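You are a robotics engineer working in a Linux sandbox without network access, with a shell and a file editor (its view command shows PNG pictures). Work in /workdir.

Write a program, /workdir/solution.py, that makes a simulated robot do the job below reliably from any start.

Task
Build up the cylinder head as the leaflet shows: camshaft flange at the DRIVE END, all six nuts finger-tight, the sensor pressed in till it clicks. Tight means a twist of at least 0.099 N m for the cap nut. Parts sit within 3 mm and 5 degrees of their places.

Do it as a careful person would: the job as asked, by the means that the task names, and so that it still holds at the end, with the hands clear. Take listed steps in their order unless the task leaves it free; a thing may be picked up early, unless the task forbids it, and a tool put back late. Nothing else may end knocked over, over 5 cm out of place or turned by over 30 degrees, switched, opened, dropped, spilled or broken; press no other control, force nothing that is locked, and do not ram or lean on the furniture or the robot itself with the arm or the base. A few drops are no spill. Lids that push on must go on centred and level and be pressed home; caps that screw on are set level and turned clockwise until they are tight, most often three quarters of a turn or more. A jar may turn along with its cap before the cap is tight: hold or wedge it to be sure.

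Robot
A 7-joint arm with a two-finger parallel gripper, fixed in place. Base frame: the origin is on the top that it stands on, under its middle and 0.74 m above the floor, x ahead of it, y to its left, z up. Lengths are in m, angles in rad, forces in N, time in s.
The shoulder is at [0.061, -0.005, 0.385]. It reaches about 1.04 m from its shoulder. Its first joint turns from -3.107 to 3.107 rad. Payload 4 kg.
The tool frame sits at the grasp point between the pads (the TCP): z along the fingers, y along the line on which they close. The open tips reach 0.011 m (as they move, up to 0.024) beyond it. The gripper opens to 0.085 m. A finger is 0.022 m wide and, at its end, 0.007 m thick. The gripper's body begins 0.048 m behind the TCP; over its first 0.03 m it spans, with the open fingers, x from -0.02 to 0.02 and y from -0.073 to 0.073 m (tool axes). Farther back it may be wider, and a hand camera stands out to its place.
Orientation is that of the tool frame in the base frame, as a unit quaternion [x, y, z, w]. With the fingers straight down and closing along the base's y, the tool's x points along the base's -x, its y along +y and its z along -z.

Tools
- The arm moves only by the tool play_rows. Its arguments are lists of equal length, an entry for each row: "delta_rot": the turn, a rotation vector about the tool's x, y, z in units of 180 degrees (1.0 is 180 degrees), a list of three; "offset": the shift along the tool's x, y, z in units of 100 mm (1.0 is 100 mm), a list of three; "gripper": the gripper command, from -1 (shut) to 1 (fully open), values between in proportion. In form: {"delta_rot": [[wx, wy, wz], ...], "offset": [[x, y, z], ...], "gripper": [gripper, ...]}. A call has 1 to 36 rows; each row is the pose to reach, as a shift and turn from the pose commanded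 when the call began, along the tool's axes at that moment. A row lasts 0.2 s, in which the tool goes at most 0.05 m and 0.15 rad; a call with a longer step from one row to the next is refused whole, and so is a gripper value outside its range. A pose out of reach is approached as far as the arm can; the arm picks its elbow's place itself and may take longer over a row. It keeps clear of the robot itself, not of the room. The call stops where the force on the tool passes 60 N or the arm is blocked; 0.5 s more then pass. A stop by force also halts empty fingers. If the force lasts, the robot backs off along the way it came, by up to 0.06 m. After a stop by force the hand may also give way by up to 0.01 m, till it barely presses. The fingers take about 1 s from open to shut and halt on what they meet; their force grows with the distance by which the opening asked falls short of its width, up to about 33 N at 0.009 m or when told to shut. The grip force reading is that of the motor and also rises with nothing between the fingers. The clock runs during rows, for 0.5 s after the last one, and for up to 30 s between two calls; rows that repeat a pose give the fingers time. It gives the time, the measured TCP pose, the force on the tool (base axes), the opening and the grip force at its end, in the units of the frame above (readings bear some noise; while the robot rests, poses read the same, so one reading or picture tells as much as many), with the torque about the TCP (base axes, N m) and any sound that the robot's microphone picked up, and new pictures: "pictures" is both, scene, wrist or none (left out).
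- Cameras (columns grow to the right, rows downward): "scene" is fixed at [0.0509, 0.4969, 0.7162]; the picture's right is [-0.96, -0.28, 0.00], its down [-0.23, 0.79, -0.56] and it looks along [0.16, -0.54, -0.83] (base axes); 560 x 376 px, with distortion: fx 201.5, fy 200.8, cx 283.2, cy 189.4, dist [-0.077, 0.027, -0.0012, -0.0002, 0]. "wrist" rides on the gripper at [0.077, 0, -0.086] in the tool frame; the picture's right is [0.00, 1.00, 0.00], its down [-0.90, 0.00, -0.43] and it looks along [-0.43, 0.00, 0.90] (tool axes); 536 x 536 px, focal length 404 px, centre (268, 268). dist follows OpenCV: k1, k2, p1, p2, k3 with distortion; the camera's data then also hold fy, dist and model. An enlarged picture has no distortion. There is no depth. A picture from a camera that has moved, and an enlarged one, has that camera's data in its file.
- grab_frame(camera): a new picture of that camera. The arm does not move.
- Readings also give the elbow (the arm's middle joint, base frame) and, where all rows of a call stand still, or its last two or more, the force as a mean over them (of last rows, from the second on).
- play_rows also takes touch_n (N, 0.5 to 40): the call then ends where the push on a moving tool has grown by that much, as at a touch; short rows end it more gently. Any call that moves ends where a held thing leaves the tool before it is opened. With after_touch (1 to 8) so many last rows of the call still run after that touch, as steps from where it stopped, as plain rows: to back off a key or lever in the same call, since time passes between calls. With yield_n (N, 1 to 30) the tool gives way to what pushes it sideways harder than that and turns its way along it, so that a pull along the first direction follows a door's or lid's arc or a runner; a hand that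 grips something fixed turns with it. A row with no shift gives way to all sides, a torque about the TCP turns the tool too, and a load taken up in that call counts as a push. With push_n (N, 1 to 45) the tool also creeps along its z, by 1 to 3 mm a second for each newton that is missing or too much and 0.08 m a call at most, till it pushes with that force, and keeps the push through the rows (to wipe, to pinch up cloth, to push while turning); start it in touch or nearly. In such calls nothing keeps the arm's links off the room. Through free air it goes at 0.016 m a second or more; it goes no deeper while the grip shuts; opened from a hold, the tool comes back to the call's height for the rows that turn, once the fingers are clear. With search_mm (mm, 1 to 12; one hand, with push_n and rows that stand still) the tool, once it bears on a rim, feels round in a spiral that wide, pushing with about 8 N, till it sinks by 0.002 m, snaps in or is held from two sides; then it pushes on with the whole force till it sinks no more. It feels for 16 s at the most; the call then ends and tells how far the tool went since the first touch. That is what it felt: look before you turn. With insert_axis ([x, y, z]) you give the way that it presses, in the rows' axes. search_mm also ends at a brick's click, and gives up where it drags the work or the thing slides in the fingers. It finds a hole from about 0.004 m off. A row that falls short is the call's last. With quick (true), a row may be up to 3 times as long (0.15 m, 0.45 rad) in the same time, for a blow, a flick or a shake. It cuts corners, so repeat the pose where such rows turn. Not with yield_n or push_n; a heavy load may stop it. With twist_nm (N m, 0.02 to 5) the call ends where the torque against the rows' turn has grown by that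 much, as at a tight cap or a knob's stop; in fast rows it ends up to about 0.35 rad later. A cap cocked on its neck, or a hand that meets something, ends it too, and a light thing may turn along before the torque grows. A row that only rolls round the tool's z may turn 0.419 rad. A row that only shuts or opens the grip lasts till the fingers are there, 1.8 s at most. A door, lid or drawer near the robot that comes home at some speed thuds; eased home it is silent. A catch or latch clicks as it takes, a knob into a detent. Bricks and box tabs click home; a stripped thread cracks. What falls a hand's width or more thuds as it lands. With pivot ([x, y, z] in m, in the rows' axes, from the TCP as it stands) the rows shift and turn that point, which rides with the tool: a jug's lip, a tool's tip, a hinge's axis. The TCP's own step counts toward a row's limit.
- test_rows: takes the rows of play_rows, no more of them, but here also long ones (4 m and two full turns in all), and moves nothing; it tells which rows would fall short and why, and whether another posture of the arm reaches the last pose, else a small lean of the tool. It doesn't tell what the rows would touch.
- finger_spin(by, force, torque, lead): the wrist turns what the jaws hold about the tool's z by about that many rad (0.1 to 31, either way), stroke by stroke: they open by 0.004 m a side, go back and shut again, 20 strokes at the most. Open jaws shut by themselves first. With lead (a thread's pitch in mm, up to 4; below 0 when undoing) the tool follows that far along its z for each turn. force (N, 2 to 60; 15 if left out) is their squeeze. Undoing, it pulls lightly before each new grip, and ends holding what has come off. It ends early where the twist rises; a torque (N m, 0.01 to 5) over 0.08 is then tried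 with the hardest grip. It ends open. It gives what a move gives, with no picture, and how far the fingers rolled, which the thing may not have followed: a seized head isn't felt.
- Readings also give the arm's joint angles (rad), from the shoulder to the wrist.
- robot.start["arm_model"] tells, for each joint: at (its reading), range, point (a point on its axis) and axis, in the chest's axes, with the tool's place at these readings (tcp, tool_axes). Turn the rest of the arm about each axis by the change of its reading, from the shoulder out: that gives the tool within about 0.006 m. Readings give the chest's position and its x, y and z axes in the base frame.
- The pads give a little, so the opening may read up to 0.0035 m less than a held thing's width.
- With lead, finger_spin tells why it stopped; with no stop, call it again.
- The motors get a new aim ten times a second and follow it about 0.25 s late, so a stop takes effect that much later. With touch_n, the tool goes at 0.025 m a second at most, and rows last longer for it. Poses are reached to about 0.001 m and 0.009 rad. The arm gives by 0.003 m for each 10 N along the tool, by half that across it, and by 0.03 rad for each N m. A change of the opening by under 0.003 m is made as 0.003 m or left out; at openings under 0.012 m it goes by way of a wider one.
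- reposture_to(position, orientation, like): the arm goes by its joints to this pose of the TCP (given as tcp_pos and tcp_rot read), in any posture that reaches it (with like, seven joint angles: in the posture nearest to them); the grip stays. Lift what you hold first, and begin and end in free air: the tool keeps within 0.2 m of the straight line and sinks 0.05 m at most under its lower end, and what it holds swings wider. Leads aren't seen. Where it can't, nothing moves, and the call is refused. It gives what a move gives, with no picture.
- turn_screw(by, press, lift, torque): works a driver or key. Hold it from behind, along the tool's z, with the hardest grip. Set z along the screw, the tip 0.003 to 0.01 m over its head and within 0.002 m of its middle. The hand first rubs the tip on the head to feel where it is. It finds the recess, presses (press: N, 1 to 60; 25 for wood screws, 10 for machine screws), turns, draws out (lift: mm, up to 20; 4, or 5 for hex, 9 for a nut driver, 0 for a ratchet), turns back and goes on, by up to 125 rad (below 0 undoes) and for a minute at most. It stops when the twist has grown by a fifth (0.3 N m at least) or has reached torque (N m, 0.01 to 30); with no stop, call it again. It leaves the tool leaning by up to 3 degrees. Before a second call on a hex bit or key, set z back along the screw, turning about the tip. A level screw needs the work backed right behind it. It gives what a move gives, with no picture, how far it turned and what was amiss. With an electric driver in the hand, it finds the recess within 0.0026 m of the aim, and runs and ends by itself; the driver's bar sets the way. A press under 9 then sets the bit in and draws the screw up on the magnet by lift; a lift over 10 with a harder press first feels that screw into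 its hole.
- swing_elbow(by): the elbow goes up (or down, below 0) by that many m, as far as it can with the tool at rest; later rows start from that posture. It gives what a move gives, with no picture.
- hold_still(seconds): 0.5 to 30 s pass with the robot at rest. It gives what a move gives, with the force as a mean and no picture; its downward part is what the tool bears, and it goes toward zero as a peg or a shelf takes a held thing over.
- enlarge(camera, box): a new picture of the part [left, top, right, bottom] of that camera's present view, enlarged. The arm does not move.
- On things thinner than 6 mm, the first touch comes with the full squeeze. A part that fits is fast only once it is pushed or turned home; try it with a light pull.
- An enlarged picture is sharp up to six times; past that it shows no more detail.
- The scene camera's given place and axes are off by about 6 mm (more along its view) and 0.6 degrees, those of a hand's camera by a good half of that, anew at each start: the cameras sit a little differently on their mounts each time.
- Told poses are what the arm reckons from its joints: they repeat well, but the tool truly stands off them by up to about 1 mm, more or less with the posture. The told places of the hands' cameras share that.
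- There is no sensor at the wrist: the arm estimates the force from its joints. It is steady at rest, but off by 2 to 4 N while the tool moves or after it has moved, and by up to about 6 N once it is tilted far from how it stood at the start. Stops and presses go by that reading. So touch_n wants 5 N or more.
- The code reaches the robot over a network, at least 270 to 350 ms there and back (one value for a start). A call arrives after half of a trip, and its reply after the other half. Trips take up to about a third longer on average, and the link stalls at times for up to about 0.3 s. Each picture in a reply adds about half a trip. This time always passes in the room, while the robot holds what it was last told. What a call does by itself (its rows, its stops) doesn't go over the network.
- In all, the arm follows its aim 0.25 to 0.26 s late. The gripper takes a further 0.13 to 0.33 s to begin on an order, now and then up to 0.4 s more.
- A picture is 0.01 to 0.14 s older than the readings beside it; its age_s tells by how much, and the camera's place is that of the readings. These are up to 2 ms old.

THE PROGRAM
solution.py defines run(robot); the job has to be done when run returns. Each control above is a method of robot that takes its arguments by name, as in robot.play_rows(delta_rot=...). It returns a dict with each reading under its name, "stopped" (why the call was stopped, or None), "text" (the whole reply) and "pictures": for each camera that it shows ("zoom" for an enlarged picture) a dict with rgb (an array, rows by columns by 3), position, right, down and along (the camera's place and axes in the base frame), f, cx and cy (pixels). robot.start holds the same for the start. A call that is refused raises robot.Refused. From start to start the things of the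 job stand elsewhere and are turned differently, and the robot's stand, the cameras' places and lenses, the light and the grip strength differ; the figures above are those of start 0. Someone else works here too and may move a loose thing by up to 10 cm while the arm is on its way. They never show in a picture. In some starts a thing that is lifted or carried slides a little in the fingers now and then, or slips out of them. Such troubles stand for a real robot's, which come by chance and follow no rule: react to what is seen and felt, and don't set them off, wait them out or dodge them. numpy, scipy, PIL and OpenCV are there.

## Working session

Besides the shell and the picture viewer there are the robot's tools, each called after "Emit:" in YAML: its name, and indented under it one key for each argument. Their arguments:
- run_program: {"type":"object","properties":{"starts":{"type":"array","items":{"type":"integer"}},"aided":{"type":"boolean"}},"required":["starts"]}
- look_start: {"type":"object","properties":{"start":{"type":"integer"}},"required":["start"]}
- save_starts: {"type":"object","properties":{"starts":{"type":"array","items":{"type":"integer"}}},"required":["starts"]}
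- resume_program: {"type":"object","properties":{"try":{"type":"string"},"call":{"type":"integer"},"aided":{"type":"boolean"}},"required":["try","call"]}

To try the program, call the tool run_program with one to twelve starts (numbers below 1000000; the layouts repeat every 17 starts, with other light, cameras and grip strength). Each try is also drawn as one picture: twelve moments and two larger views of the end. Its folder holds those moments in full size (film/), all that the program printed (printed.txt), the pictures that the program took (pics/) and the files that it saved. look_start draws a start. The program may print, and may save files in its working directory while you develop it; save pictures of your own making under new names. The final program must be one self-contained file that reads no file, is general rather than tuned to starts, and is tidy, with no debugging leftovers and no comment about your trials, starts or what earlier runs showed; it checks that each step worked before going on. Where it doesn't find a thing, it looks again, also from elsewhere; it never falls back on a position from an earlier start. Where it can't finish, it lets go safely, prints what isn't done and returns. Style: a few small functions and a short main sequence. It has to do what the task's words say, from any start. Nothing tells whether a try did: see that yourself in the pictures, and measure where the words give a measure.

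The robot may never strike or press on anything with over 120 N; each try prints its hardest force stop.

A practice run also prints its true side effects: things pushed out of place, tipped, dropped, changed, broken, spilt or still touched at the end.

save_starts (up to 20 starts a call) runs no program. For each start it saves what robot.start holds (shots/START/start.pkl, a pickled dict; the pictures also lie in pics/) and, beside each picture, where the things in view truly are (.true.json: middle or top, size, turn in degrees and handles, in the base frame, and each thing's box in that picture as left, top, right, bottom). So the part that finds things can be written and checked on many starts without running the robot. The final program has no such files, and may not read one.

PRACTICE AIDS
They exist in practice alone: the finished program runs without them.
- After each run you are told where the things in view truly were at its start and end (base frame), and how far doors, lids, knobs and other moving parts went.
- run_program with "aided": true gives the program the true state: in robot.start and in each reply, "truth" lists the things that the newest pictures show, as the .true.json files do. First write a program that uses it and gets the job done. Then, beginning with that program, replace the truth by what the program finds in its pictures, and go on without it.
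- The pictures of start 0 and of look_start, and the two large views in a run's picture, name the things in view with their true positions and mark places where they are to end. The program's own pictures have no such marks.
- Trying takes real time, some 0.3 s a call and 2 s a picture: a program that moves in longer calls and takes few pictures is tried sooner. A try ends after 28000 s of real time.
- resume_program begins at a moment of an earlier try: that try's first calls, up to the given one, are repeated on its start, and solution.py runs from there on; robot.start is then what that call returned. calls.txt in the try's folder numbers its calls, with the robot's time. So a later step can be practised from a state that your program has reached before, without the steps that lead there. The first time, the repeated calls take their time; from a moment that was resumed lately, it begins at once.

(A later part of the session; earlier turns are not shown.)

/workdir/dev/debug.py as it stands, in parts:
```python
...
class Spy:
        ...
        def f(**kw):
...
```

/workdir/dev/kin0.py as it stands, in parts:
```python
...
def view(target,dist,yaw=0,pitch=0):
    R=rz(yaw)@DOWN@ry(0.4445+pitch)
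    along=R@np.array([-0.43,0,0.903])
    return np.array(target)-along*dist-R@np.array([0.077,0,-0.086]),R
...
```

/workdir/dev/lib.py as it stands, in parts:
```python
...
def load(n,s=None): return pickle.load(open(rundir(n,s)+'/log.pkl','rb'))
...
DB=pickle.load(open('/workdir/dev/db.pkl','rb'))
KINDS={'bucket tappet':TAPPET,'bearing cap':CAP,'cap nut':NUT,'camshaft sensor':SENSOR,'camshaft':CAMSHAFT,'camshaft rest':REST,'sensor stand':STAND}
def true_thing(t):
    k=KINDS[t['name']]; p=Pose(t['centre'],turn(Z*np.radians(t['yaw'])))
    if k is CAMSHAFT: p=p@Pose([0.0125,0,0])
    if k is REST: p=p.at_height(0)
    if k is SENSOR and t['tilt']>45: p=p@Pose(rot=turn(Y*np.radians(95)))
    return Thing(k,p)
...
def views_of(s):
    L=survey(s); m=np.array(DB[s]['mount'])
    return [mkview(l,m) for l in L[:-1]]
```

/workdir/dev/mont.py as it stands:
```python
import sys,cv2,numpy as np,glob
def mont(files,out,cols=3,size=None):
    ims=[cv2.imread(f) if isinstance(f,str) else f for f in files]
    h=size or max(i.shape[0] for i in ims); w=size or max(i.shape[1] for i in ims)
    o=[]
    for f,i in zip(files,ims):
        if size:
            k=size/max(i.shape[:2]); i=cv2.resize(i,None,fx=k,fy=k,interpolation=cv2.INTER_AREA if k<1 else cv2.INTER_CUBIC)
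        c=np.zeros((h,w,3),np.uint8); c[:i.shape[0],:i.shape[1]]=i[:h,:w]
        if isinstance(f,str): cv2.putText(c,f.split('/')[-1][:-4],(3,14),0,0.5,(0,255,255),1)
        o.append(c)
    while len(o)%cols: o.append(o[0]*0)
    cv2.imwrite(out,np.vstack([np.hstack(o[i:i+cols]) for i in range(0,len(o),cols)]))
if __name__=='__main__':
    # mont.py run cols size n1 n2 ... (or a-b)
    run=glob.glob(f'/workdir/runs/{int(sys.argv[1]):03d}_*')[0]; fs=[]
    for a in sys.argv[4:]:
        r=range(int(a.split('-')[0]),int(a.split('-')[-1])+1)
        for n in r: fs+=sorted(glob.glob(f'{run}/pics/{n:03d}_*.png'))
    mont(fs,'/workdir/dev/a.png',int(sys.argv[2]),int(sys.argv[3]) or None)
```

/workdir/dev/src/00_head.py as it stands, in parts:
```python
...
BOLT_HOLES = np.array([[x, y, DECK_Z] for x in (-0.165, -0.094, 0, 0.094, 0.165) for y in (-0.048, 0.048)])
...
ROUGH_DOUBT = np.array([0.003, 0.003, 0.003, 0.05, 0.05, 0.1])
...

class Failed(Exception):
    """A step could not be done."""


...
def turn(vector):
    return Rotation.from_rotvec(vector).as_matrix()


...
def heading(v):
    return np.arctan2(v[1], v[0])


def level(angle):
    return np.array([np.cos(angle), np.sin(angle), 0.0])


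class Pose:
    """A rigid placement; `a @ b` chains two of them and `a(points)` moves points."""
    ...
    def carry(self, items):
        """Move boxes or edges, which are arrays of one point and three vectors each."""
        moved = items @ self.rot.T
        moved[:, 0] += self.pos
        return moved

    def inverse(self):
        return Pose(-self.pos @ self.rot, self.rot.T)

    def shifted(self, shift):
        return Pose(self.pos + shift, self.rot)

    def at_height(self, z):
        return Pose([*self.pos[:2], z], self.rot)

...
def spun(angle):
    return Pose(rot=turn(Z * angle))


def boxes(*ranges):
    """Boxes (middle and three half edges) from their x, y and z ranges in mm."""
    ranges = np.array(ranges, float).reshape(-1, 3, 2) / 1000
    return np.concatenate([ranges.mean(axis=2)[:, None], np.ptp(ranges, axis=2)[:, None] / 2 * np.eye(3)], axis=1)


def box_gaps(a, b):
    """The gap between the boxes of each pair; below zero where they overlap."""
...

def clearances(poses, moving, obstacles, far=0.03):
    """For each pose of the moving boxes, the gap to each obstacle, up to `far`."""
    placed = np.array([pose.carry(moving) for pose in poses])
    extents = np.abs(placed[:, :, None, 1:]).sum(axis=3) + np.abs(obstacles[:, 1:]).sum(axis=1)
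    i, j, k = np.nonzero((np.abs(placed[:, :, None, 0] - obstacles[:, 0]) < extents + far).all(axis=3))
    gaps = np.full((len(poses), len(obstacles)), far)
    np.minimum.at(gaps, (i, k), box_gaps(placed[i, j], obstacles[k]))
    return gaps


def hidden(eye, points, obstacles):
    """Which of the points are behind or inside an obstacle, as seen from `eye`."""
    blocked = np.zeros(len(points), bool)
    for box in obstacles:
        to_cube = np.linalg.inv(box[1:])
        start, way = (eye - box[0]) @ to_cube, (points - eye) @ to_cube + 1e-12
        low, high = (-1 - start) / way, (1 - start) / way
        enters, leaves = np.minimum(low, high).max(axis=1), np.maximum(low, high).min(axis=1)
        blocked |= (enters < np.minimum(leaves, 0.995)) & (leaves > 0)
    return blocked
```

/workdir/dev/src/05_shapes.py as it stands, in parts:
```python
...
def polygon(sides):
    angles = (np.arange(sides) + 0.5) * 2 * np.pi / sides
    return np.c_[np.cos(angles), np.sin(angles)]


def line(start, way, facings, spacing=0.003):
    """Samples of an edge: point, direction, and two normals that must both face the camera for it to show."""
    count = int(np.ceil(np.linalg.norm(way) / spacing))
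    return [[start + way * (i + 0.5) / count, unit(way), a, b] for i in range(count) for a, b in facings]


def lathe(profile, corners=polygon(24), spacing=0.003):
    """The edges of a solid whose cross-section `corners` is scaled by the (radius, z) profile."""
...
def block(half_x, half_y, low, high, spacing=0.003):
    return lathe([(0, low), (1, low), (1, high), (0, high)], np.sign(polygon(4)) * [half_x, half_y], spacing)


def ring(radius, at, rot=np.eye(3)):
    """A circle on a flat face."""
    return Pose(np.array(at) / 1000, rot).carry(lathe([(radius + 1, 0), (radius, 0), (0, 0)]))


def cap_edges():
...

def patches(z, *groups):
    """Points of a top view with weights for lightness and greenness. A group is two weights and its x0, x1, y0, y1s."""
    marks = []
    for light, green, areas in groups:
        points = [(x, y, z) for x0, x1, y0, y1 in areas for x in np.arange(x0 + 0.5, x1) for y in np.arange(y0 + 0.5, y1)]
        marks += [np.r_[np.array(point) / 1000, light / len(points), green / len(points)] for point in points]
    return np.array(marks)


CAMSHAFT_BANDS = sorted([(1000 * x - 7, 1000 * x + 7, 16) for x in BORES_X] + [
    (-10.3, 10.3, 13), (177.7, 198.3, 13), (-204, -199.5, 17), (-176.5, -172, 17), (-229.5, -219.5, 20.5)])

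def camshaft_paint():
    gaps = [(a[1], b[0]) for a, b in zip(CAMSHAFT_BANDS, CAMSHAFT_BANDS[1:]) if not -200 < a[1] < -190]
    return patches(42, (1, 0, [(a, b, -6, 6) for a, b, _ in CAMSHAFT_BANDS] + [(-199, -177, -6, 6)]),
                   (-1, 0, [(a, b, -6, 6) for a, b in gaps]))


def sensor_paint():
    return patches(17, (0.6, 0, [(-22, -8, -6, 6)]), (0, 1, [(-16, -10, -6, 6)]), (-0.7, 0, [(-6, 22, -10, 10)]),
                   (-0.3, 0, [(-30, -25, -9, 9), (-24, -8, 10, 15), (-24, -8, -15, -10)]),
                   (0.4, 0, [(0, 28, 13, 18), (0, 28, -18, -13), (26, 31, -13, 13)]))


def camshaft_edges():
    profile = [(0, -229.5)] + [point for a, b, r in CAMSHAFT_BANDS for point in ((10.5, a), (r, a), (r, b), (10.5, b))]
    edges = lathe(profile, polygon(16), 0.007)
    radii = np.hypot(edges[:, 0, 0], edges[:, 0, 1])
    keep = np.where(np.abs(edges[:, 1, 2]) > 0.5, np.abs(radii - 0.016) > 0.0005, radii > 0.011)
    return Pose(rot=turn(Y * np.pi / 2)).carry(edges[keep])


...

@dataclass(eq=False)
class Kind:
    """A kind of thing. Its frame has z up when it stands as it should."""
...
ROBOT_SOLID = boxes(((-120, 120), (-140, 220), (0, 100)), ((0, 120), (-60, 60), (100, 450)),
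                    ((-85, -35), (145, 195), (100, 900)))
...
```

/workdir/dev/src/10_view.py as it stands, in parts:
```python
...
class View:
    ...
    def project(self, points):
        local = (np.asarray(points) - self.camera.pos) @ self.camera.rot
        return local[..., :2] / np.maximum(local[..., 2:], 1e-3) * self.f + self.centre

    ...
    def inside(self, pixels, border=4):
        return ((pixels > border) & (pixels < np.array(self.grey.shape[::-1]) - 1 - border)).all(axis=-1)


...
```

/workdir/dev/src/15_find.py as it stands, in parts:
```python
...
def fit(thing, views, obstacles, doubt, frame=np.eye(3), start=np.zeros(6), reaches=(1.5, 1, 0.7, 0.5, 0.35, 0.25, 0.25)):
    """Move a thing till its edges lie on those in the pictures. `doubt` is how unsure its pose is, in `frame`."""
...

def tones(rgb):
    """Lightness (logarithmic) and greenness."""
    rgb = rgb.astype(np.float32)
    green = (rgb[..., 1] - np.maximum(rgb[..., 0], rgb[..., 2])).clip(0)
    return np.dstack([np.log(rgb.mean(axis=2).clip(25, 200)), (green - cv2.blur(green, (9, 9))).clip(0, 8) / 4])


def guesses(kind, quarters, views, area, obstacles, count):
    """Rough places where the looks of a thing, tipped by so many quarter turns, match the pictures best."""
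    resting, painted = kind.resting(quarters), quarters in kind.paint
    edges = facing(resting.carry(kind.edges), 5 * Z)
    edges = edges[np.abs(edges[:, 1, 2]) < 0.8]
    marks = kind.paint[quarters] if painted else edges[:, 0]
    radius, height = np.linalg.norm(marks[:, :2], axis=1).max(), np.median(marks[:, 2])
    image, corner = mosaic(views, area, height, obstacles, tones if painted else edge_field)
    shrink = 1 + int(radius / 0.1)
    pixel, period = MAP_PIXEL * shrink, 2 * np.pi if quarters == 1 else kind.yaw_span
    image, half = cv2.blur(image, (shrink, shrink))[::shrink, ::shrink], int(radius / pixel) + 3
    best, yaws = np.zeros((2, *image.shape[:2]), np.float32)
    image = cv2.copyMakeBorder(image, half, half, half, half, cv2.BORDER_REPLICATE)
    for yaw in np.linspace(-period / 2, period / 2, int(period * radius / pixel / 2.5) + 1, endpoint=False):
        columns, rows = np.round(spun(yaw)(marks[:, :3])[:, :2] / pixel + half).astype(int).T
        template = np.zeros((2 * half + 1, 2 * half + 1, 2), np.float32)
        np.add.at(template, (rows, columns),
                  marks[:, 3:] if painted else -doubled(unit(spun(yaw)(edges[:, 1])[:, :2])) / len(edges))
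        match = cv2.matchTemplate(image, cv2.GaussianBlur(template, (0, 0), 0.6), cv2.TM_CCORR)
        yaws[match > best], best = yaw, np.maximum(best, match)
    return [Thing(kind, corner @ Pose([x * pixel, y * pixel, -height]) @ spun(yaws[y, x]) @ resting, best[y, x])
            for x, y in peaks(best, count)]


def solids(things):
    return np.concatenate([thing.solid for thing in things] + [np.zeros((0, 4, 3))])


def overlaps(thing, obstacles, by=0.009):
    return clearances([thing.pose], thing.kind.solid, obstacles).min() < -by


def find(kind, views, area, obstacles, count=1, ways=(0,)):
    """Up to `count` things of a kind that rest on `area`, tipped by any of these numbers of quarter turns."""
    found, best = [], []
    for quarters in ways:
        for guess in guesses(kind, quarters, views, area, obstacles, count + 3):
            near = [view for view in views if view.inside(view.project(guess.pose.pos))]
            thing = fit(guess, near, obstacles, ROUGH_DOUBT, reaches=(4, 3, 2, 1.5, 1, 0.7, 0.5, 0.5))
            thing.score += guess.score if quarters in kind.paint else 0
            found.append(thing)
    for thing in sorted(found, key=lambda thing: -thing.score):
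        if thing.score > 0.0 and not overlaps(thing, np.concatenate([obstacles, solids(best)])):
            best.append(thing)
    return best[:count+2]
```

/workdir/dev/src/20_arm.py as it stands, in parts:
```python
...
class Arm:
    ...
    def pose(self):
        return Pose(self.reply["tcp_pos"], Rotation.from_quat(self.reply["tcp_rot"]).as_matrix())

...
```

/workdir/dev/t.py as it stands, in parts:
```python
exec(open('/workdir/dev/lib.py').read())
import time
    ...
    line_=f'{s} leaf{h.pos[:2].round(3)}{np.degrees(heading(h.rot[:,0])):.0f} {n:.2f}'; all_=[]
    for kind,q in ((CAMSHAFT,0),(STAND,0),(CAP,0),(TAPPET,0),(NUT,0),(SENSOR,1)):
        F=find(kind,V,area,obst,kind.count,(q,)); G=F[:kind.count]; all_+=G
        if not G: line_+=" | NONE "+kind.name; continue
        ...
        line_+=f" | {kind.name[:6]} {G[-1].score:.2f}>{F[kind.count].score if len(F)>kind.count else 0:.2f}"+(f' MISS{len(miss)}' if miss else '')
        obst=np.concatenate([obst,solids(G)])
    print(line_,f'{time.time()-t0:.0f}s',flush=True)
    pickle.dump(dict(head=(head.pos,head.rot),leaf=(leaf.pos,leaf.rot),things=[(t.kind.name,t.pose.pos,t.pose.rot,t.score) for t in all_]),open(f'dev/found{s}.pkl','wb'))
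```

View /workdir/dev/a.png

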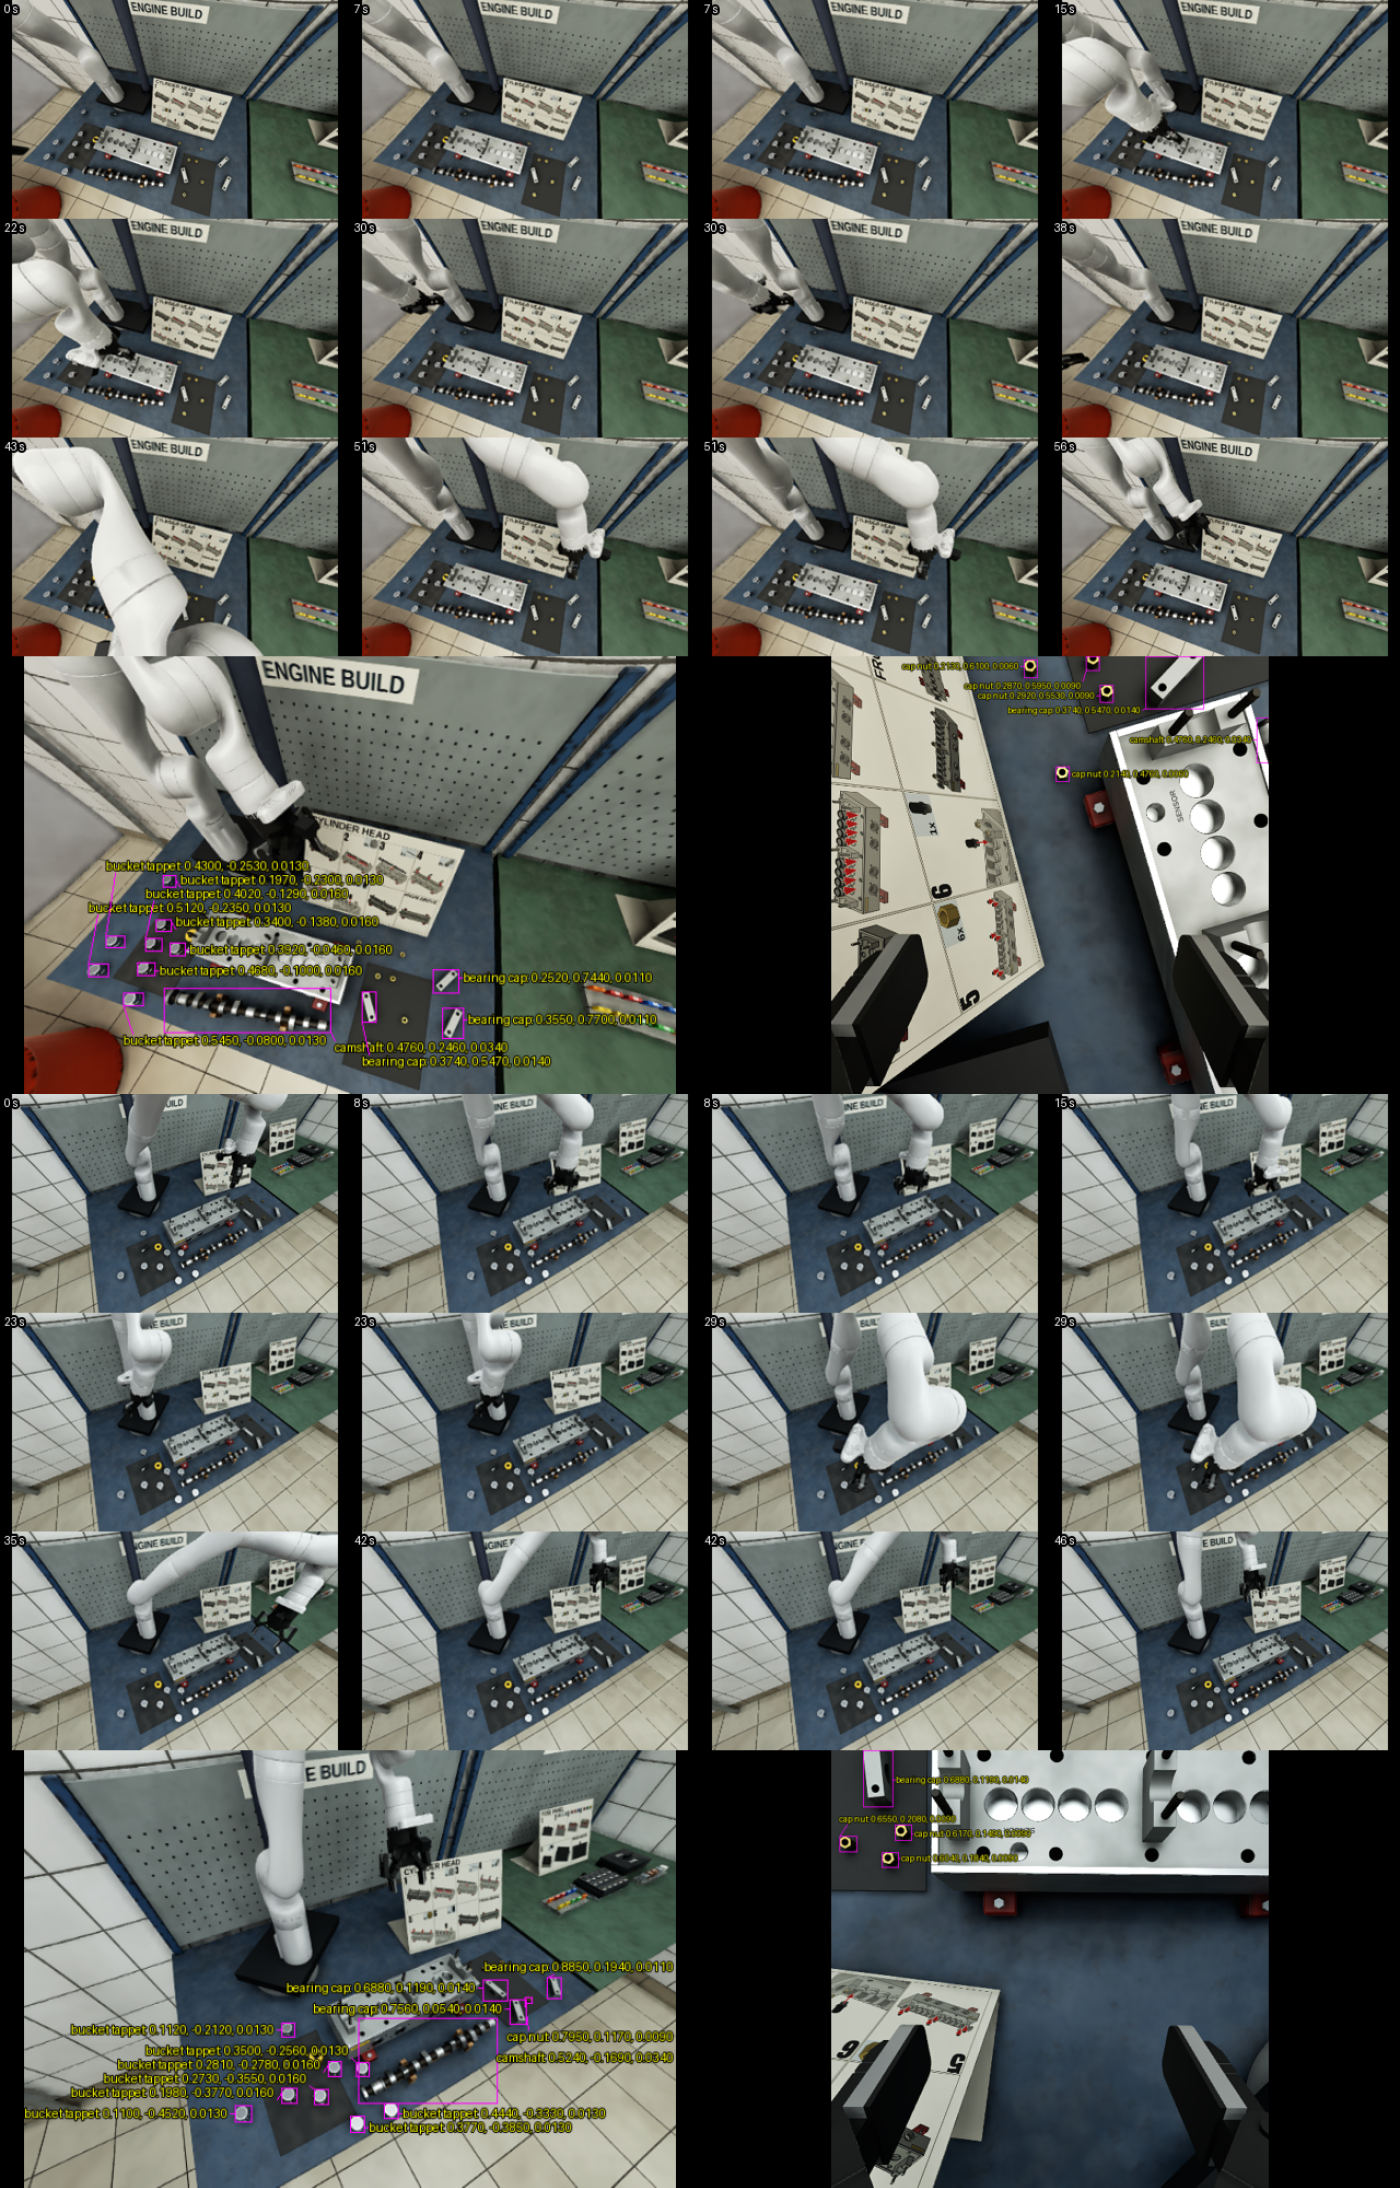

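```bash
cd /workdir && cp -r dev/src dev/src_old1 && python3 - <<'E'
p='/workdir/dev/src/00_head.py'; s=open(p).read()
s=s.replace('''class Failed(Exception):
    """A step could not be done."""
''','''class Mishap(Exception):
    """Something went wrong that another try may mend."""


class Failed(Exception):
    """A step could not be done."""
''')
a=s.index('def clearances'); b=s.index('def hidden')
s=s[:a]+'''def clearances(poses, moving, obstacles, far=0.02):
    """The gaps, up to `far`, by pose, moving box and obstacle."""
    placed = np.array([pose.carry(moving) for pose in poses])
    reaches = np.abs(placed[:, :, 1:]).sum(axis=2) + far
    near = np.ones((*placed.shape[:2], len(obstacles)), bool)
    for axis, extents in enumerate(np.abs(obstacles[:, 1:]).sum(axis=1).T):
        near &= np.abs(placed[:, :, :1, axis] - obstacles[:, 0, axis]) < reaches[:, :, axis, None] + extents
    i, j, k = np.nonzero(near)
    gaps = np.full(near.shape, far)
    gaps[i, j, k] = np.minimum(box_gaps(placed[i, j], obstacles[k]), far)
    return gaps


'''+s[b:]
s=s.replace('''    def at_height(self''','''    def raised(self, height):
        return self.shifted(Z * height)

    def at_height(self''')
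s=s.replace('''def level(angle)''','''def angle_between(a, b):
    return np.arccos(np.clip(a @ b, -1, 1))


def level(angle)''')
open(p,'w').write(s)

p='/workdir/dev/src/05_shapes.py'; s=open(p).read()
s=s.replace("    return Pose(rot=turn(Y * np.pi / 2)).carry(edges[keep])","    return edges[keep]")
a=s.index('@dataclass(eq=False)\nclass Kind')
s=s[:a]+'''def round_solid(radius, low, high):
    """Three crossed boxes that stand for a cylinder."""
    box = boxes(((-radius, radius), (-0.45 * radius, 0.45 * radius), (low, high)))
    return np.concatenate([spun(angle).carry(box) for angle in np.arange(3) * np.pi / 3])


def grips_round(count, width, z=0, start=0.0, cost=0):
    """Grips from all round the z axis; a grip is a closing axis, a width, the point between the pads and a cost."""
    return [(level(start + 2 * np.pi * i / count), width / 1000, Z * z / 1000, cost) for i in range(count)]


def grips_along(axis, width, point=(0, 0, 0), cost=0):
    return [(side * axis, width / 1000, np.array(point) / 1000, cost) for side in (1, -1)]


@dataclass(eq=False)
class Kind:
    """A kind of thing. Its dicts go by the quarter turns that it is tipped from having its z up."""
    name: str
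    edges: np.ndarray
    solid: np.ndarray
    heights: dict                               # of its origin above what it rests on
    yaw_span: float = 0.0                       # of the turns about z that look different
    paint: dict = field(default_factory=dict)   # for things that show patches better than edges
    least_score: float = 0.4
    grips: list = ()
    tips: dict = None                           # height of the fingertips above a grip's point
    turns: int = 24                             # ways round in which it goes into its place
    entry: float = 0.016                        # how far above its place it first meets the head
    slack: float = 0.006                        # how far above its place it may be let go

    def resting(self, quarters):
        return Pose(Z * self.heights[quarters], turn(Y * quarters * np.pi / 2))


TAPPET = Kind(
    "tappet", lathe([(0, -13), (14.5, -13), (15.5, -12), (15.5, -2.5), (15.5, 1.5), (15.5, 12), (14.5, 13), (12, 13), (0, 13)]),
    round_solid(15, -13, 13), {0: 0.013, 1: 0.0155, 2: 0.013},
    grips=grips_round(24, 31) + grips_along(Z, 26), tips={0: 0.004, 1: -0.007, 2: -0.002})
CAMSHAFT = Kind(
    "camshaft", camshaft_edges(),
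    np.concatenate([round_solid(*part) for part in ((10, -219, 204), (20, -230, -219), (17, -204, -172),
                                                    (22, -155, -33), (22, 33, 155))]),
    {1: 0.028}, paint={1: camshaft_paint()}, least_score=0.8,
    grips=grips_round(48, 21, -22), tips={1: -0.012}, turns=48, entry=0.046, slack=0.003)
CAP = Kind(
    "bearing cap", cap_edges(), boxes(((-10, 10), (-36, 36), (-11, 11))), {0: 0.011, 1: 0.010, 2: 0.011}, np.pi,
    grips=grips_along(Y, 72) + grips_along(X, 20, cost=1) + grips_along(Z, 22, (0, 20, 0)) + grips_along(Z, 22, (0, -20, 0))
    + grips_along(X, 20, (0, 18, 0), 2) + grips_along(X, 20, (0, -18, 0), 2),
    tips={0: -0.001, 1: -0.005, 2: -0.003}, turns=2, entry=0.034, slack=0.008)
NUT = Kind(
    "nut", np.concatenate([lathe([(0, -6), (7.5, -6), (7.5, 6), (0, 6)], polygon(6), 0.002),
                           ring(4.3, (0, 0, 6)), ring(4.3, (0, 0, -6), turn(Y * np.pi))]),
    boxes(((-6.5, 6.5), (-7, 7), (-6, 6))), {0: 0.006, 1: 0.0065}, np.pi / 3,
    grips=grips_round(6, 13) + grips_along(Z, 12) + grips_along(Y, 15, cost=12), tips={0: -0.002, 1: -0.0035},
    entry=0.004, slack=0.0015)
SENSOR = Kind(
    "sensor", lathe([(0, -23), (7, -23), (8, -22), (8, -14.1), (8.5, -14), (8.5, -12.4), (8, -12.3), (8, -7),
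                     (11.5, -7), (11.5, -3), (9.5, -3), (9.5, 21.5), (8, 23), (0, 23)]),
    round_solid(9.5, -23, 23), {0: 0.023, 1: 0.011}, paint={1: sensor_paint()}, least_score=0.3,
    grips=grips_round(24, 19, 12) + grips_along(Z, 46), tips={0: -0.006, 1: -0.006}, slack=0.010)
REST = Kind(
    "camshaft rest", np.concatenate([Pose([x, y, 0]).carry(block(8, 4.5, 0, 38))
                                     for x in (-0.094, 0.094) for y in (-0.0235, 0.0235)]),
    boxes(((-200, 200), (-8, 8), (0, 8)), *[((x - 8, x + 8), (-28, 28), (0, 38)) for x in (-94, 94)]), {0: 0.0}, np.pi)
STAND = Kind(
    "sensor stand", np.concatenate([lathe([(0, -9), (18, -9), (18, 9), (0, 9)]), ring(8.5, (0, 0, 9))]),
    round_solid(18, -9, 9), {0: 0.009})
LEAFLET = Kind(
    "leaflet", np.array(line(-0.21 * X, 0.42 * X, [(Z, Z)], 0.01)),
    Pose(rot=turn(-X * 0.475)).carry(boxes(((-225, 225), (-5, 100), (0, 300)))), {0: 0.0}, np.pi / 2,
    {0: patches(0, (0.8, 0, [(-210, 210, 1, 9)]), (-0.8, 0, [(-210, 210, -16, -8)]),
                (0.2, 0, [(-205, -180, 1, 15), (180, 205, 1, 15)]), (-0.2, 0, [(-245, -220, 1, 15), (220, 245, 1, 15)]))})
HEAD = Kind(
    "cylinder head", np.concatenate([ring(6.7, 1000 * hole) for hole in BOLT_HOLES]),
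    boxes(((-214, 214), (-68.5, 68.5), (0, 94)),
          *[((-214, 214), (61 * s, 68.5 * s), (95, 101)) for s in (1, -1)],
          *[((207 * s, 214 * s), (-68, 68), (95, 101)) for s in (1, -1)],
          *[((x - 20, x + 20), (-93, 93), (0, 15)) for x in (-165, 165)],
          *[((x - 10, x + 10), (-36, 36), (95, 131)) for x in (-188, 0, 188)],
          *[((x - 4, x + 4), (y - 4, y + 4), (131, 165)) for x in (-188, 0, 188) for y in (-26, 26)]), {0: 0.0})
ROBOT_PLATE = boxes(((-120, 120), (-140, 220), (0, 100)))
ROBOT_COLUMNS = boxes(((0, 120), (-60, 60), (100, 450)), ((-85, -35), (145, 195), (100, 900)))
BENCH_TOP = boxes(((-2000, 2000), (-2000, 2000), (-100, 0)))


@dataclass(eq=False)
class Thing:
    kind: Kind
    pose: Pose
    score: float = 0.0

    @property
    def solid(self):
        return self.pose.carry(self.kind.solid)

    @property
    def quarters(self):
        """How far it is tipped: 0 (upright), 1 (on its side) or 2 (upside down)."""
        return min(self.kind.heights, key=lambda q: abs(angle_between(self.pose.rot[:, 2], Z) - q * np.pi / 2))


'''
open(p,'w').write(s)
p='/workdir/dev/src/15_find.py'; s=open(p).read()
s=s.replace("np.log(rgb.mean(axis=2).clip(25, 200))","np.log(rgb.mean(axis=2).clip(0, 200) + 10)")
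open(p,'w').write(s)
p='/workdir/dev/lib.py'; s=open(p).read()
s=s.replace("p=p@Pose([0.0125,0,0])","p=p@Pose([0.0125,0,0],turn(Y*np.pi/2))")
s+='''
HEAD_SOLID=HEAD.solid; ROBOT_SOLID=np.concatenate([ROBOT_PLATE,ROBOT_COLUMNS])
COUNT={CAMSHAFT:1,REST:1,STAND:1,CAP:3,TAPPET:8,NUT:6,SENSOR:1}
'''
open(p,'w').write(s)
p='/workdir/dev/t.py'; s=open(p).read()
s=s.replace('kind.count','COUNT[kind]').replace('(CAMSHAFT,0),','(REST,0),(CAMSHAFT,1),').replace("obst=np.concatenate([obst,solids(G)])","""if kind is not REST: obst=np.concatenate([obst,solids(G)])
        if kind is STAND: line_+=f" in {fit(Thing(SENSOR,G[0].pose.raised(0.015)),[v for v in V if v.inside(v.project(G[0].pose.pos))],obst,ROUGH_DOUBT).score:.2f}" """)
open(p,'w').write(s)
E
(python3 dev/t.py 0 1 2 3 4 5 6 7 8 > /tmp/a.txt 2>&1 & python3 dev/t.py 9 10 11 12 13 14 15 16 > /tmp/b.txt 2>&1; wait; cat /tmp/a.txt /tmp/b.txt)
```

```text
0 leaf[0.309 0.206]-9 0.94 | camsha 0.29>0.14 | camsha 1.23>0.00 | sensor 0.64>0.37 in 0.17 | bearin 0.66>0.00 | tappet 0.48>0.28 | nut 0.49>0.28 | sensor 1.84>0.00 13s
1 leaf[0.336 0.256]2 0.94 | camsha 0.23>0.00 | camsha 1.23>0.00 | sensor 0.66>0.39 in 0.15 | bearin 0.70>0.00 | tappet 0.56>0.00 | nut 0.51>0.00 | sensor 1.97>0.00 15s
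2 leaf[0.25  0.182]-9 0.95 | camsha 0.43>0.00 | camsha 1.19>0.00 | sensor 0.65>0.34 in 0.17 | bearin 0.66>0.35 | tappet 0.55>0.00 | nut 0.53>0.00 | sensor 1.46>1.07 15s
3 leaf[0.328 0.268]0 0.80 | camsha 0.43>0.13 | camsha 1.25>0.00 | sensor 0.61>0.35 in 0.15 | bearin 0.67>0.00 | tappet 0.46>0.00 | nut 0.50>0.00 | sensor 1.43>0.00 13s
4 leaf[0.254 0.229]16 0.98 | camsha 0.41>0.13 | camsha 1.21>0.00 | sensor 0.64>0.35 in 0.15 | bearin 0.62>0.00 | tappet 0.54>0.00 | nut 0.49>0.25 | sensor 1.71>0.00 15s
5 leaf[0.336 0.202]0 0.97 | camsha 0.10>0.09 MISS1 | camsha 1.10>0.00 | sensor 0.64>0.37 in 0.17 | bearin 0.63>0.29 | tappet 0.54>0.00 | nut 0.47>0.26 | sensor 1.62>1.02 15s
6 leaf[0.207 0.198]-2 0.93 | camsha 0.41>0.10 | camsha 1.24>0.00 | sensor 0.63>0.36 in 0.16 | bearin 0.63>0.00 | tappet 0.56>0.00 | nut 0.47>0.30 | sensor 1.61>1.01 15s
7 leaf[0.192 0.272]-11 0.98 | camsha 0.28>0.14 MISS1 | camsha 1.26>0.00 MISS1 | sensor 0.62>0.36 in 0.17 | bearin 0.68>0.00 | tappet 0.55>0.00 | nut 0.46>0.19 | sensor 1.64>0.00 15s
8 leaf[0.356 0.233]-5 1.00 | camsha 0.24>0.15 | camsha 1.28>0.00 | sensor 0.64>0.44 in 0.17 | bearin 0.63>0.00 | tappet 0.55>0.00 | nut 0.51>0.00 | sensor 1.40>1.02 13s
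9 leaf[0.309 0.26 ]11 0.97 | camsha 0.25>0.12 | camsha 1.29>0.00 | sensor 0.66>0.34 in 0.17 | bearin 0.61>0.30 | tappet 0.56>0.00 | nut 0.54>0.00 | sensor 1.82>1.04 14s
10 leaf[0.172 0.186]-18 0.94 | camsha 0.41>0.00 | camsha 1.30>0.00 | sensor 0.64>0.36 in 0.18 | bearin 0.67>0.29 | tappet 0.55>0.00 | nut 0.50>0.20 | sensor 1.51>1.37 15s
11 leaf[0.402 0.178]16 0.90 | camsha 0.38>0.00 | camsha 1.26>0.00 | sensor 0.63>0.33 in 0.15 | bearin 0.67>0.00 | tappet 0.49>0.00 | nut 0.55>0.00 | sensor 1.97>0.00 14s
12 leaf[0.246 0.292]-16 0.97 | camsha 0.29>0.10 | camsha 1.22>0.00 | sensor 0.63>0.39 in 0.17 | bearin 0.57>0.00 | tappet 0.55>0.00 | nut 0.50>0.00 | sensor 1.49>1.07 14s
13 leaf[0.336 0.249]-5 0.99 | camsha 0.42>0.00 | camsha 1.26>0.00 | sensor 0.44>0.38 in 0.48 | bearin 0.60>0.29 | tappet 0.53>0.00 | nut 0.50>0.00 | NONE sensor 14s
14 leaf[0.379 0.167]-7 0.94 | camsha 0.27>0.00 | camsha 1.29>0.00 | sensor 0.64>0.33 in 0.17 | bearin 0.57>0.00 | tappet 0.53>0.00 | nut 0.51>0.00 | sensor 1.36>0.00 13s
15 leaf[0.231 0.237]-16 1.06 | camsha 0.40>0.10 | camsha 1.22>0.00 | sensor 0.65>0.39 in 0.16 | bearin 0.64>0.00 | tappet 0.54>0.19 | nut 0.53>0.23 | sensor 1.75>0.00 14s
16 leaf[0.41  0.171]2 0.81 | camsha 0.33>0.19 | camsha 1.28>0.00 MISS1 | sensor 0.63>0.42 in 0.17 | bearin 0.63>0.29 | tappet 0.56>0.32 | nut 0.45>0.00 | sensor 1.51>0.00 15s
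```

```bash
cd /workdir && python3 - <<'E'
p='/workdir/dev/src/05_shapes.py'; s=open(p).read()
a=s.index('def patches('); b=s.index('CAMSHAFT_BANDS =')
s=s[:a]+'''def patches(z, *groups):
    """Points of a top view with weights for its tones. A group is the weights and some areas (x0, x1, y0, y1)."""
    marks = []
    for weights, areas in groups:
        points = [(x, y, z) for x0, x1, y0, y1 in areas for x in np.arange(x0 + 0.5, x1) for y in np.arange(y0 + 0.5, y1)]
        marks.append(np.c_[np.array(points) / 1000, np.tile(weights / len(points), (len(points), 1))])
    return np.concatenate(marks)


LIGHT, GREEN, WARM = np.eye(3)
'''+s[b:]
a=s.index('    return patches(42'); b=s.index('def camshaft_edges')
s=s[:a]+'''    return patches(44, (LIGHT, [(a, b, -6, 6) for a, b, _ in CAMSHAFT_BANDS] + [(-199, -177, -6, 6)]),
                   (-LIGHT, [(a, b, -6, 6) for a, b in gaps]))


def sensor_paint():
    return patches(17, (0.6 * LIGHT, [(-22, -8, -6, 6)]), (GREEN, [(-16, -10, -6, 6)]), (-0.7 * LIGHT, [(-6, 22, -10, 10)]),
                   (-0.3 * LIGHT, [(-30, -25, -9, 9), (-24, -8, 10, 15), (-24, -8, -15, -10)]),
                   (0.4 * LIGHT, [(0, 28, 13, 18), (0, 28, -18, -13), (26, 31, -13, 13)]))


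def rest_paint():
    def pairs(*xs):
        return [(x - 8, x + 8, y - 5, y + 5) for x in xs for y in (-23, 23)]

    return patches(36, (WARM, pairs(-94, 94)), (-WARM, pairs(-124, -64, 64, 124)))


def leaflet_paint():
    return patches(0, (0.8 * LIGHT, [(-210, 210, 1, 9)]), (-0.8 * LIGHT, [(-210, 210, -16, -8)]),
                   (0.2 * LIGHT, [(-205, -180, 1, 15), (180, 205, 1, 15)]),
                   (-0.2 * LIGHT, [(-245, -220, 1, 15), (220, 245, 1, 15)]))


'''+s[b:]
a=s.index("    {0: patches(0, (0.8"); b=s.index('HEAD = Kind')
s=s[:a]+"    {0: leaflet_paint()})\n"+s[b:]
s=s.replace("{0: 0.0}, np.pi)\nSTAND","{0: 0.0}, np.pi,\n    {0: rest_paint()})\nSTAND")
open(p,'w').write(s)
p='/workdir/dev/src/15_find.py'; s=open(p).read()
a=s.index('def tones'); b=s.index('def guesses')
s=s[:a]+'''def tones(rgb):
    """How light (logarithmic), green and warm each pixel is."""
    red, green, blue = rgb.astype(np.float32).transpose(2, 0, 1)
    greener = (green - np.maximum(red, blue)).clip(0)
    return np.dstack([np.log(((red + green + blue) / 3).clip(0, 200) + 10),
                      (greener - cv2.blur(greener, (9, 9))).clip(0, 8) / 4, (red - blue) / (red + blue + 20)])


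'''+s[b:]
s=s.replace("np.zeros((2 * half + 1, 2 * half + 1, 2), np.float32)","np.zeros((2 * half + 1, 2 * half + 1, image.shape[2]), np.float32)")
s=s[:s.index('def find(')]
s+='''def best_fit(thing, views, obstacles, spread=0.004):
    """The best of several fits, begun up to `spread` away from the thing's pose."""
    views = [view for view in views if view.inside(view.project(thing.pose.pos))]
    starts = [np.zeros(3)] + [side * spread * axis for axis in (X, Y, Z) for side in (1, -1) if spread]
    return max((fit(thing, views, obstacles, ROUGH_DOUBT, start=np.r_[start, 0, 0, 0],
                    reaches=(3, 2, 1.5, 1, 0.7, 0.5, 0.35, 0.3)) for start in starts), key=lambda fitted: fitted.score)


def find(kind, views, area, obstacles, count=1, ways=(0,)):
    """Up to `count` things of a kind that rest on `area`, tipped by any of these numbers of quarter turns."""
    found, best = [], []
    for quarters in ways:
        if quarters in kind.paint:
            found += [best_fit(guess, views, obstacles, 0.006) for guess in guesses(kind, quarters, views, area, obstacles, 1)]
        else:
            found += [best_fit(guess, views, obstacles, 0) for guess in guesses(kind, quarters, views, area, obstacles, count + 3)]
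    for thing in sorted(found, key=lambda thing: -thing.score):
        if thing.score > 0.0 and not overlaps(thing, np.concatenate([obstacles, solids(best)])):
            best.append(thing)
    return best[:count+2]


'''
open(p,'w').write(s)
E
cat > dev/t2.py <<'E'
exec(open('/workdir/dev/lib.py').read())
cv2.setNumThreads(1)
K={k.name:k for k in KINDS.values()}
for s in map(int,sys.argv[1:]):
    V=views_of(s); d=pickle.load(open(f'dev/found{s}.pkl','rb')); head=Pose(*d['head'])
    obst=np.concatenate([head.carry(HEAD_SOLID),ROBOT_SOLID,Pose(*d['leaf']).carry(LEAFLET.solid)])
    area=head.carry(boxes(((-630,630),(-260,330),(0,3))))[0]
    T=[true_thing(t) for t in DB[s]['T'] if t['name'] in KINDS]; o=f'{s}'
    for kind,q in ((REST,0),(CAMSHAFT,1),(SENSOR,1)):
        if kind is SENSOR: obst=np.concatenate([obst]+[Thing(K[n],Pose(p,R)).solid for n,p,R,_ in d['things'] if n not in('sensor','camshaft rest')])
        G=guesses(kind,q,V,area,obst,3); f=best_fit(G[0],V,obst,0.006); t=[t for t in T if t.kind is kind]
        h=head.inverse()@f.pose
        o+=f" | {[round(float(g.score),2) for g in G]} {f.score:.2f} {(h.pos*1000).round().astype(int)} {np.degrees(heading(h.rot[:,2*q])):.0f}"+(f" e{(head.rot.T@(f.pose.pos-t[0].pose.pos)*1000).round().astype(int)}" if t else '')
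    print(o.replace('  ',' '),flush=True)
E
(python3 dev/t2.py 0 1 2 3 4 5 6 7 8 > /tmp/a.txt 2>&1 & python3 dev/t2.py 9 10 11 12 13 14 15 16 > /tmp/b.txt 2>&1; wait; cat /tmp/a.txt /tmp/b.txt)
```

```text
0 | [0.32, 0.24, 0.21] 0.40 [ -28 -163  0] -4 | [1.0, 0.75, 0.75] 0.32 [ -25 -160  33] -5 e[ 1 3 -1] | [1.64, 1.29, 1.09] 0.19 [-233  12  10] 55
1 | [0.33, 0.25, 0.22] 0.39 [ -23 -118  0] -4 | [0.97, 0.76, 0.72] 0.31 [ -20 -117  34] -3 e[ 0 1 -1] | [1.71, 1.18, 1.03] 0.24 [-250  67  13] 34
2 | [0.36, 0.25, 0.24] 0.43 [ -17 -134  0] -1 | [0.99, 0.76, 0.72] 0.30 [ -15 -133  33] -2 e[ 2 1 -1] | [1.33, 1.05, 1.01] 0.15 [-55 76 13] 175
3 | [0.28, 0.22, 0.2] 0.43 [ 38 -194  0] 1 e[0 1 0] | [1.01, 0.74, 0.73] 0.32 [ 41 -191  33] 0 e[1 3 0] | [1.26, 1.14, 0.98] 0.17 [-371  27  17] 49 e[-4 6 3]
4 | [0.34, 0.27, 0.27] 0.39 [ -19 -150  0] 12 e[0 0 0] | [1.04, 0.81, 0.77] 0.27 [ -17 -145  34] 12 e[-1 5 0] | [1.48, 0.97, 0.94] 0.23 [-231  54  10] 58 e[ 0 -1 0]
5 | [0.36, 0.26, 0.23] 0.35 [  1 -164  1] 0 e[1 2 1] | [0.8, 0.61, 0.57] 0.35 [ 13 -225  22] 2 e[1 1 1] | [1.47, 1.45, 1.05] 0.15 [-118 -110  8] -43 e[ 6 4 -3]
6 | [0.33, 0.22, 0.22] 0.30 [ -4 -145  0] 11 e[0 4 0] | [1.01, 0.76, 0.74] 0.37 [ -2 -149  34] 8 e[ 0 -1 0] | [1.4, 1.21, 0.93] 0.21 [-278 175  10] -178 e[-1 -4 -1]
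7 | [0.33, 0.25, 0.24] 0.40 [ -10 -182  0] -4 e[-1 1 0] | [1.02, 0.76, 0.75] 0.31 [ -7 -179  33] -5 e[ 0 3 -1] | [1.48, 1.29, 1.24] 0.16 [-335  7  13] -63 e[ 7 3 -1]
8 | [0.34, 0.29, 0.28] 0.32 [ -4 -182  0] 4 e[-1 -2 0] | [1.04, 0.77, 0.77] 0.39 [ -2 -180  34] 3 e[-1 0 0] | [1.19, 0.96, 0.9] 0.22 [-232  90  7] 89 e[-4 2 -4]
9 | [0.34, 0.23, 0.21] 0.32 [ 21 -168  3] 4 e[0 1 3] | [1.04, 0.82, 0.78] 0.32 [ 23 -168  33] 3 e[1 1 0] | [1.65, 1.28, 0.97] 0.18 [-234  26  11] 82 e[-3 0 0]
10 | [0.34, 0.24, 0.21] 0.41 [ 27 -182  0] 1 | [1.05, 0.79, 0.73] 0.34 [ 30 -179  34] 2 e[0 2 0] | [1.35, 1.28, 1.17] 0.16 [-340  24  12] -25
11 | [0.34, 0.24, 0.23] 0.37 [  1 -165  0] -0 e[ 2 -1 0] | [1.04, 0.81, 0.77] 0.29 [  4 -161  35] 0 e[2 4 0] | [1.72, 1.55, 1.3] 0.26 [-271 -71  14] -37 e[ 2 -2 0]
12 | [0.33, 0.24, 0.22] 0.40 [  8 -144  0] -7 | [0.98, 0.79, 0.75] 0.29 [ 11 -140  35] -7 e[1 5 1] | [1.31, 1.07, 0.94] 0.21 [-229 -21  10] -92
13 | [0.33, 0.28, 0.26] 0.41 [ 24 -165  0] -0 | [1.01, 0.78, 0.76] 0.31 [ 27 -162  33] 0 e[ 0 2 -1] | [1.38, 1.23, 1.16] 0.15 [152 86 15] -174
14 | [0.33, 0.23, 0.22] 0.40 [  1 -165  0] -0 e[0 1 0] | [1.05, 0.83, 0.81] 0.28 [  3 -161  35] -0 e[0 5 1] | [1.21, 1.2, 1.14] 0.16 [-354  8  13] 51 e[ 0 2 -1]
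15 | [0.35, 0.27, 0.24] 0.35 [ -12 -140  2] 2 e[0 2 2] | [0.99, 0.75, 0.72] 0.39 [ -8 -141  34] 2 e[1 0 0] | [1.52, 0.96, 0.93] 0.23 [-229  6  11] 68 e[1 1 0]
16 | [0.32, 0.22, 0.21] 0.40 [ -3 -182  0] -5 | [1.02, 0.79, 0.79] 0.32 [  0 -179  34] -4 e[1 3 0] | [1.36, 1.27, 1.22] 0.18 [-223  9  14] -92
```

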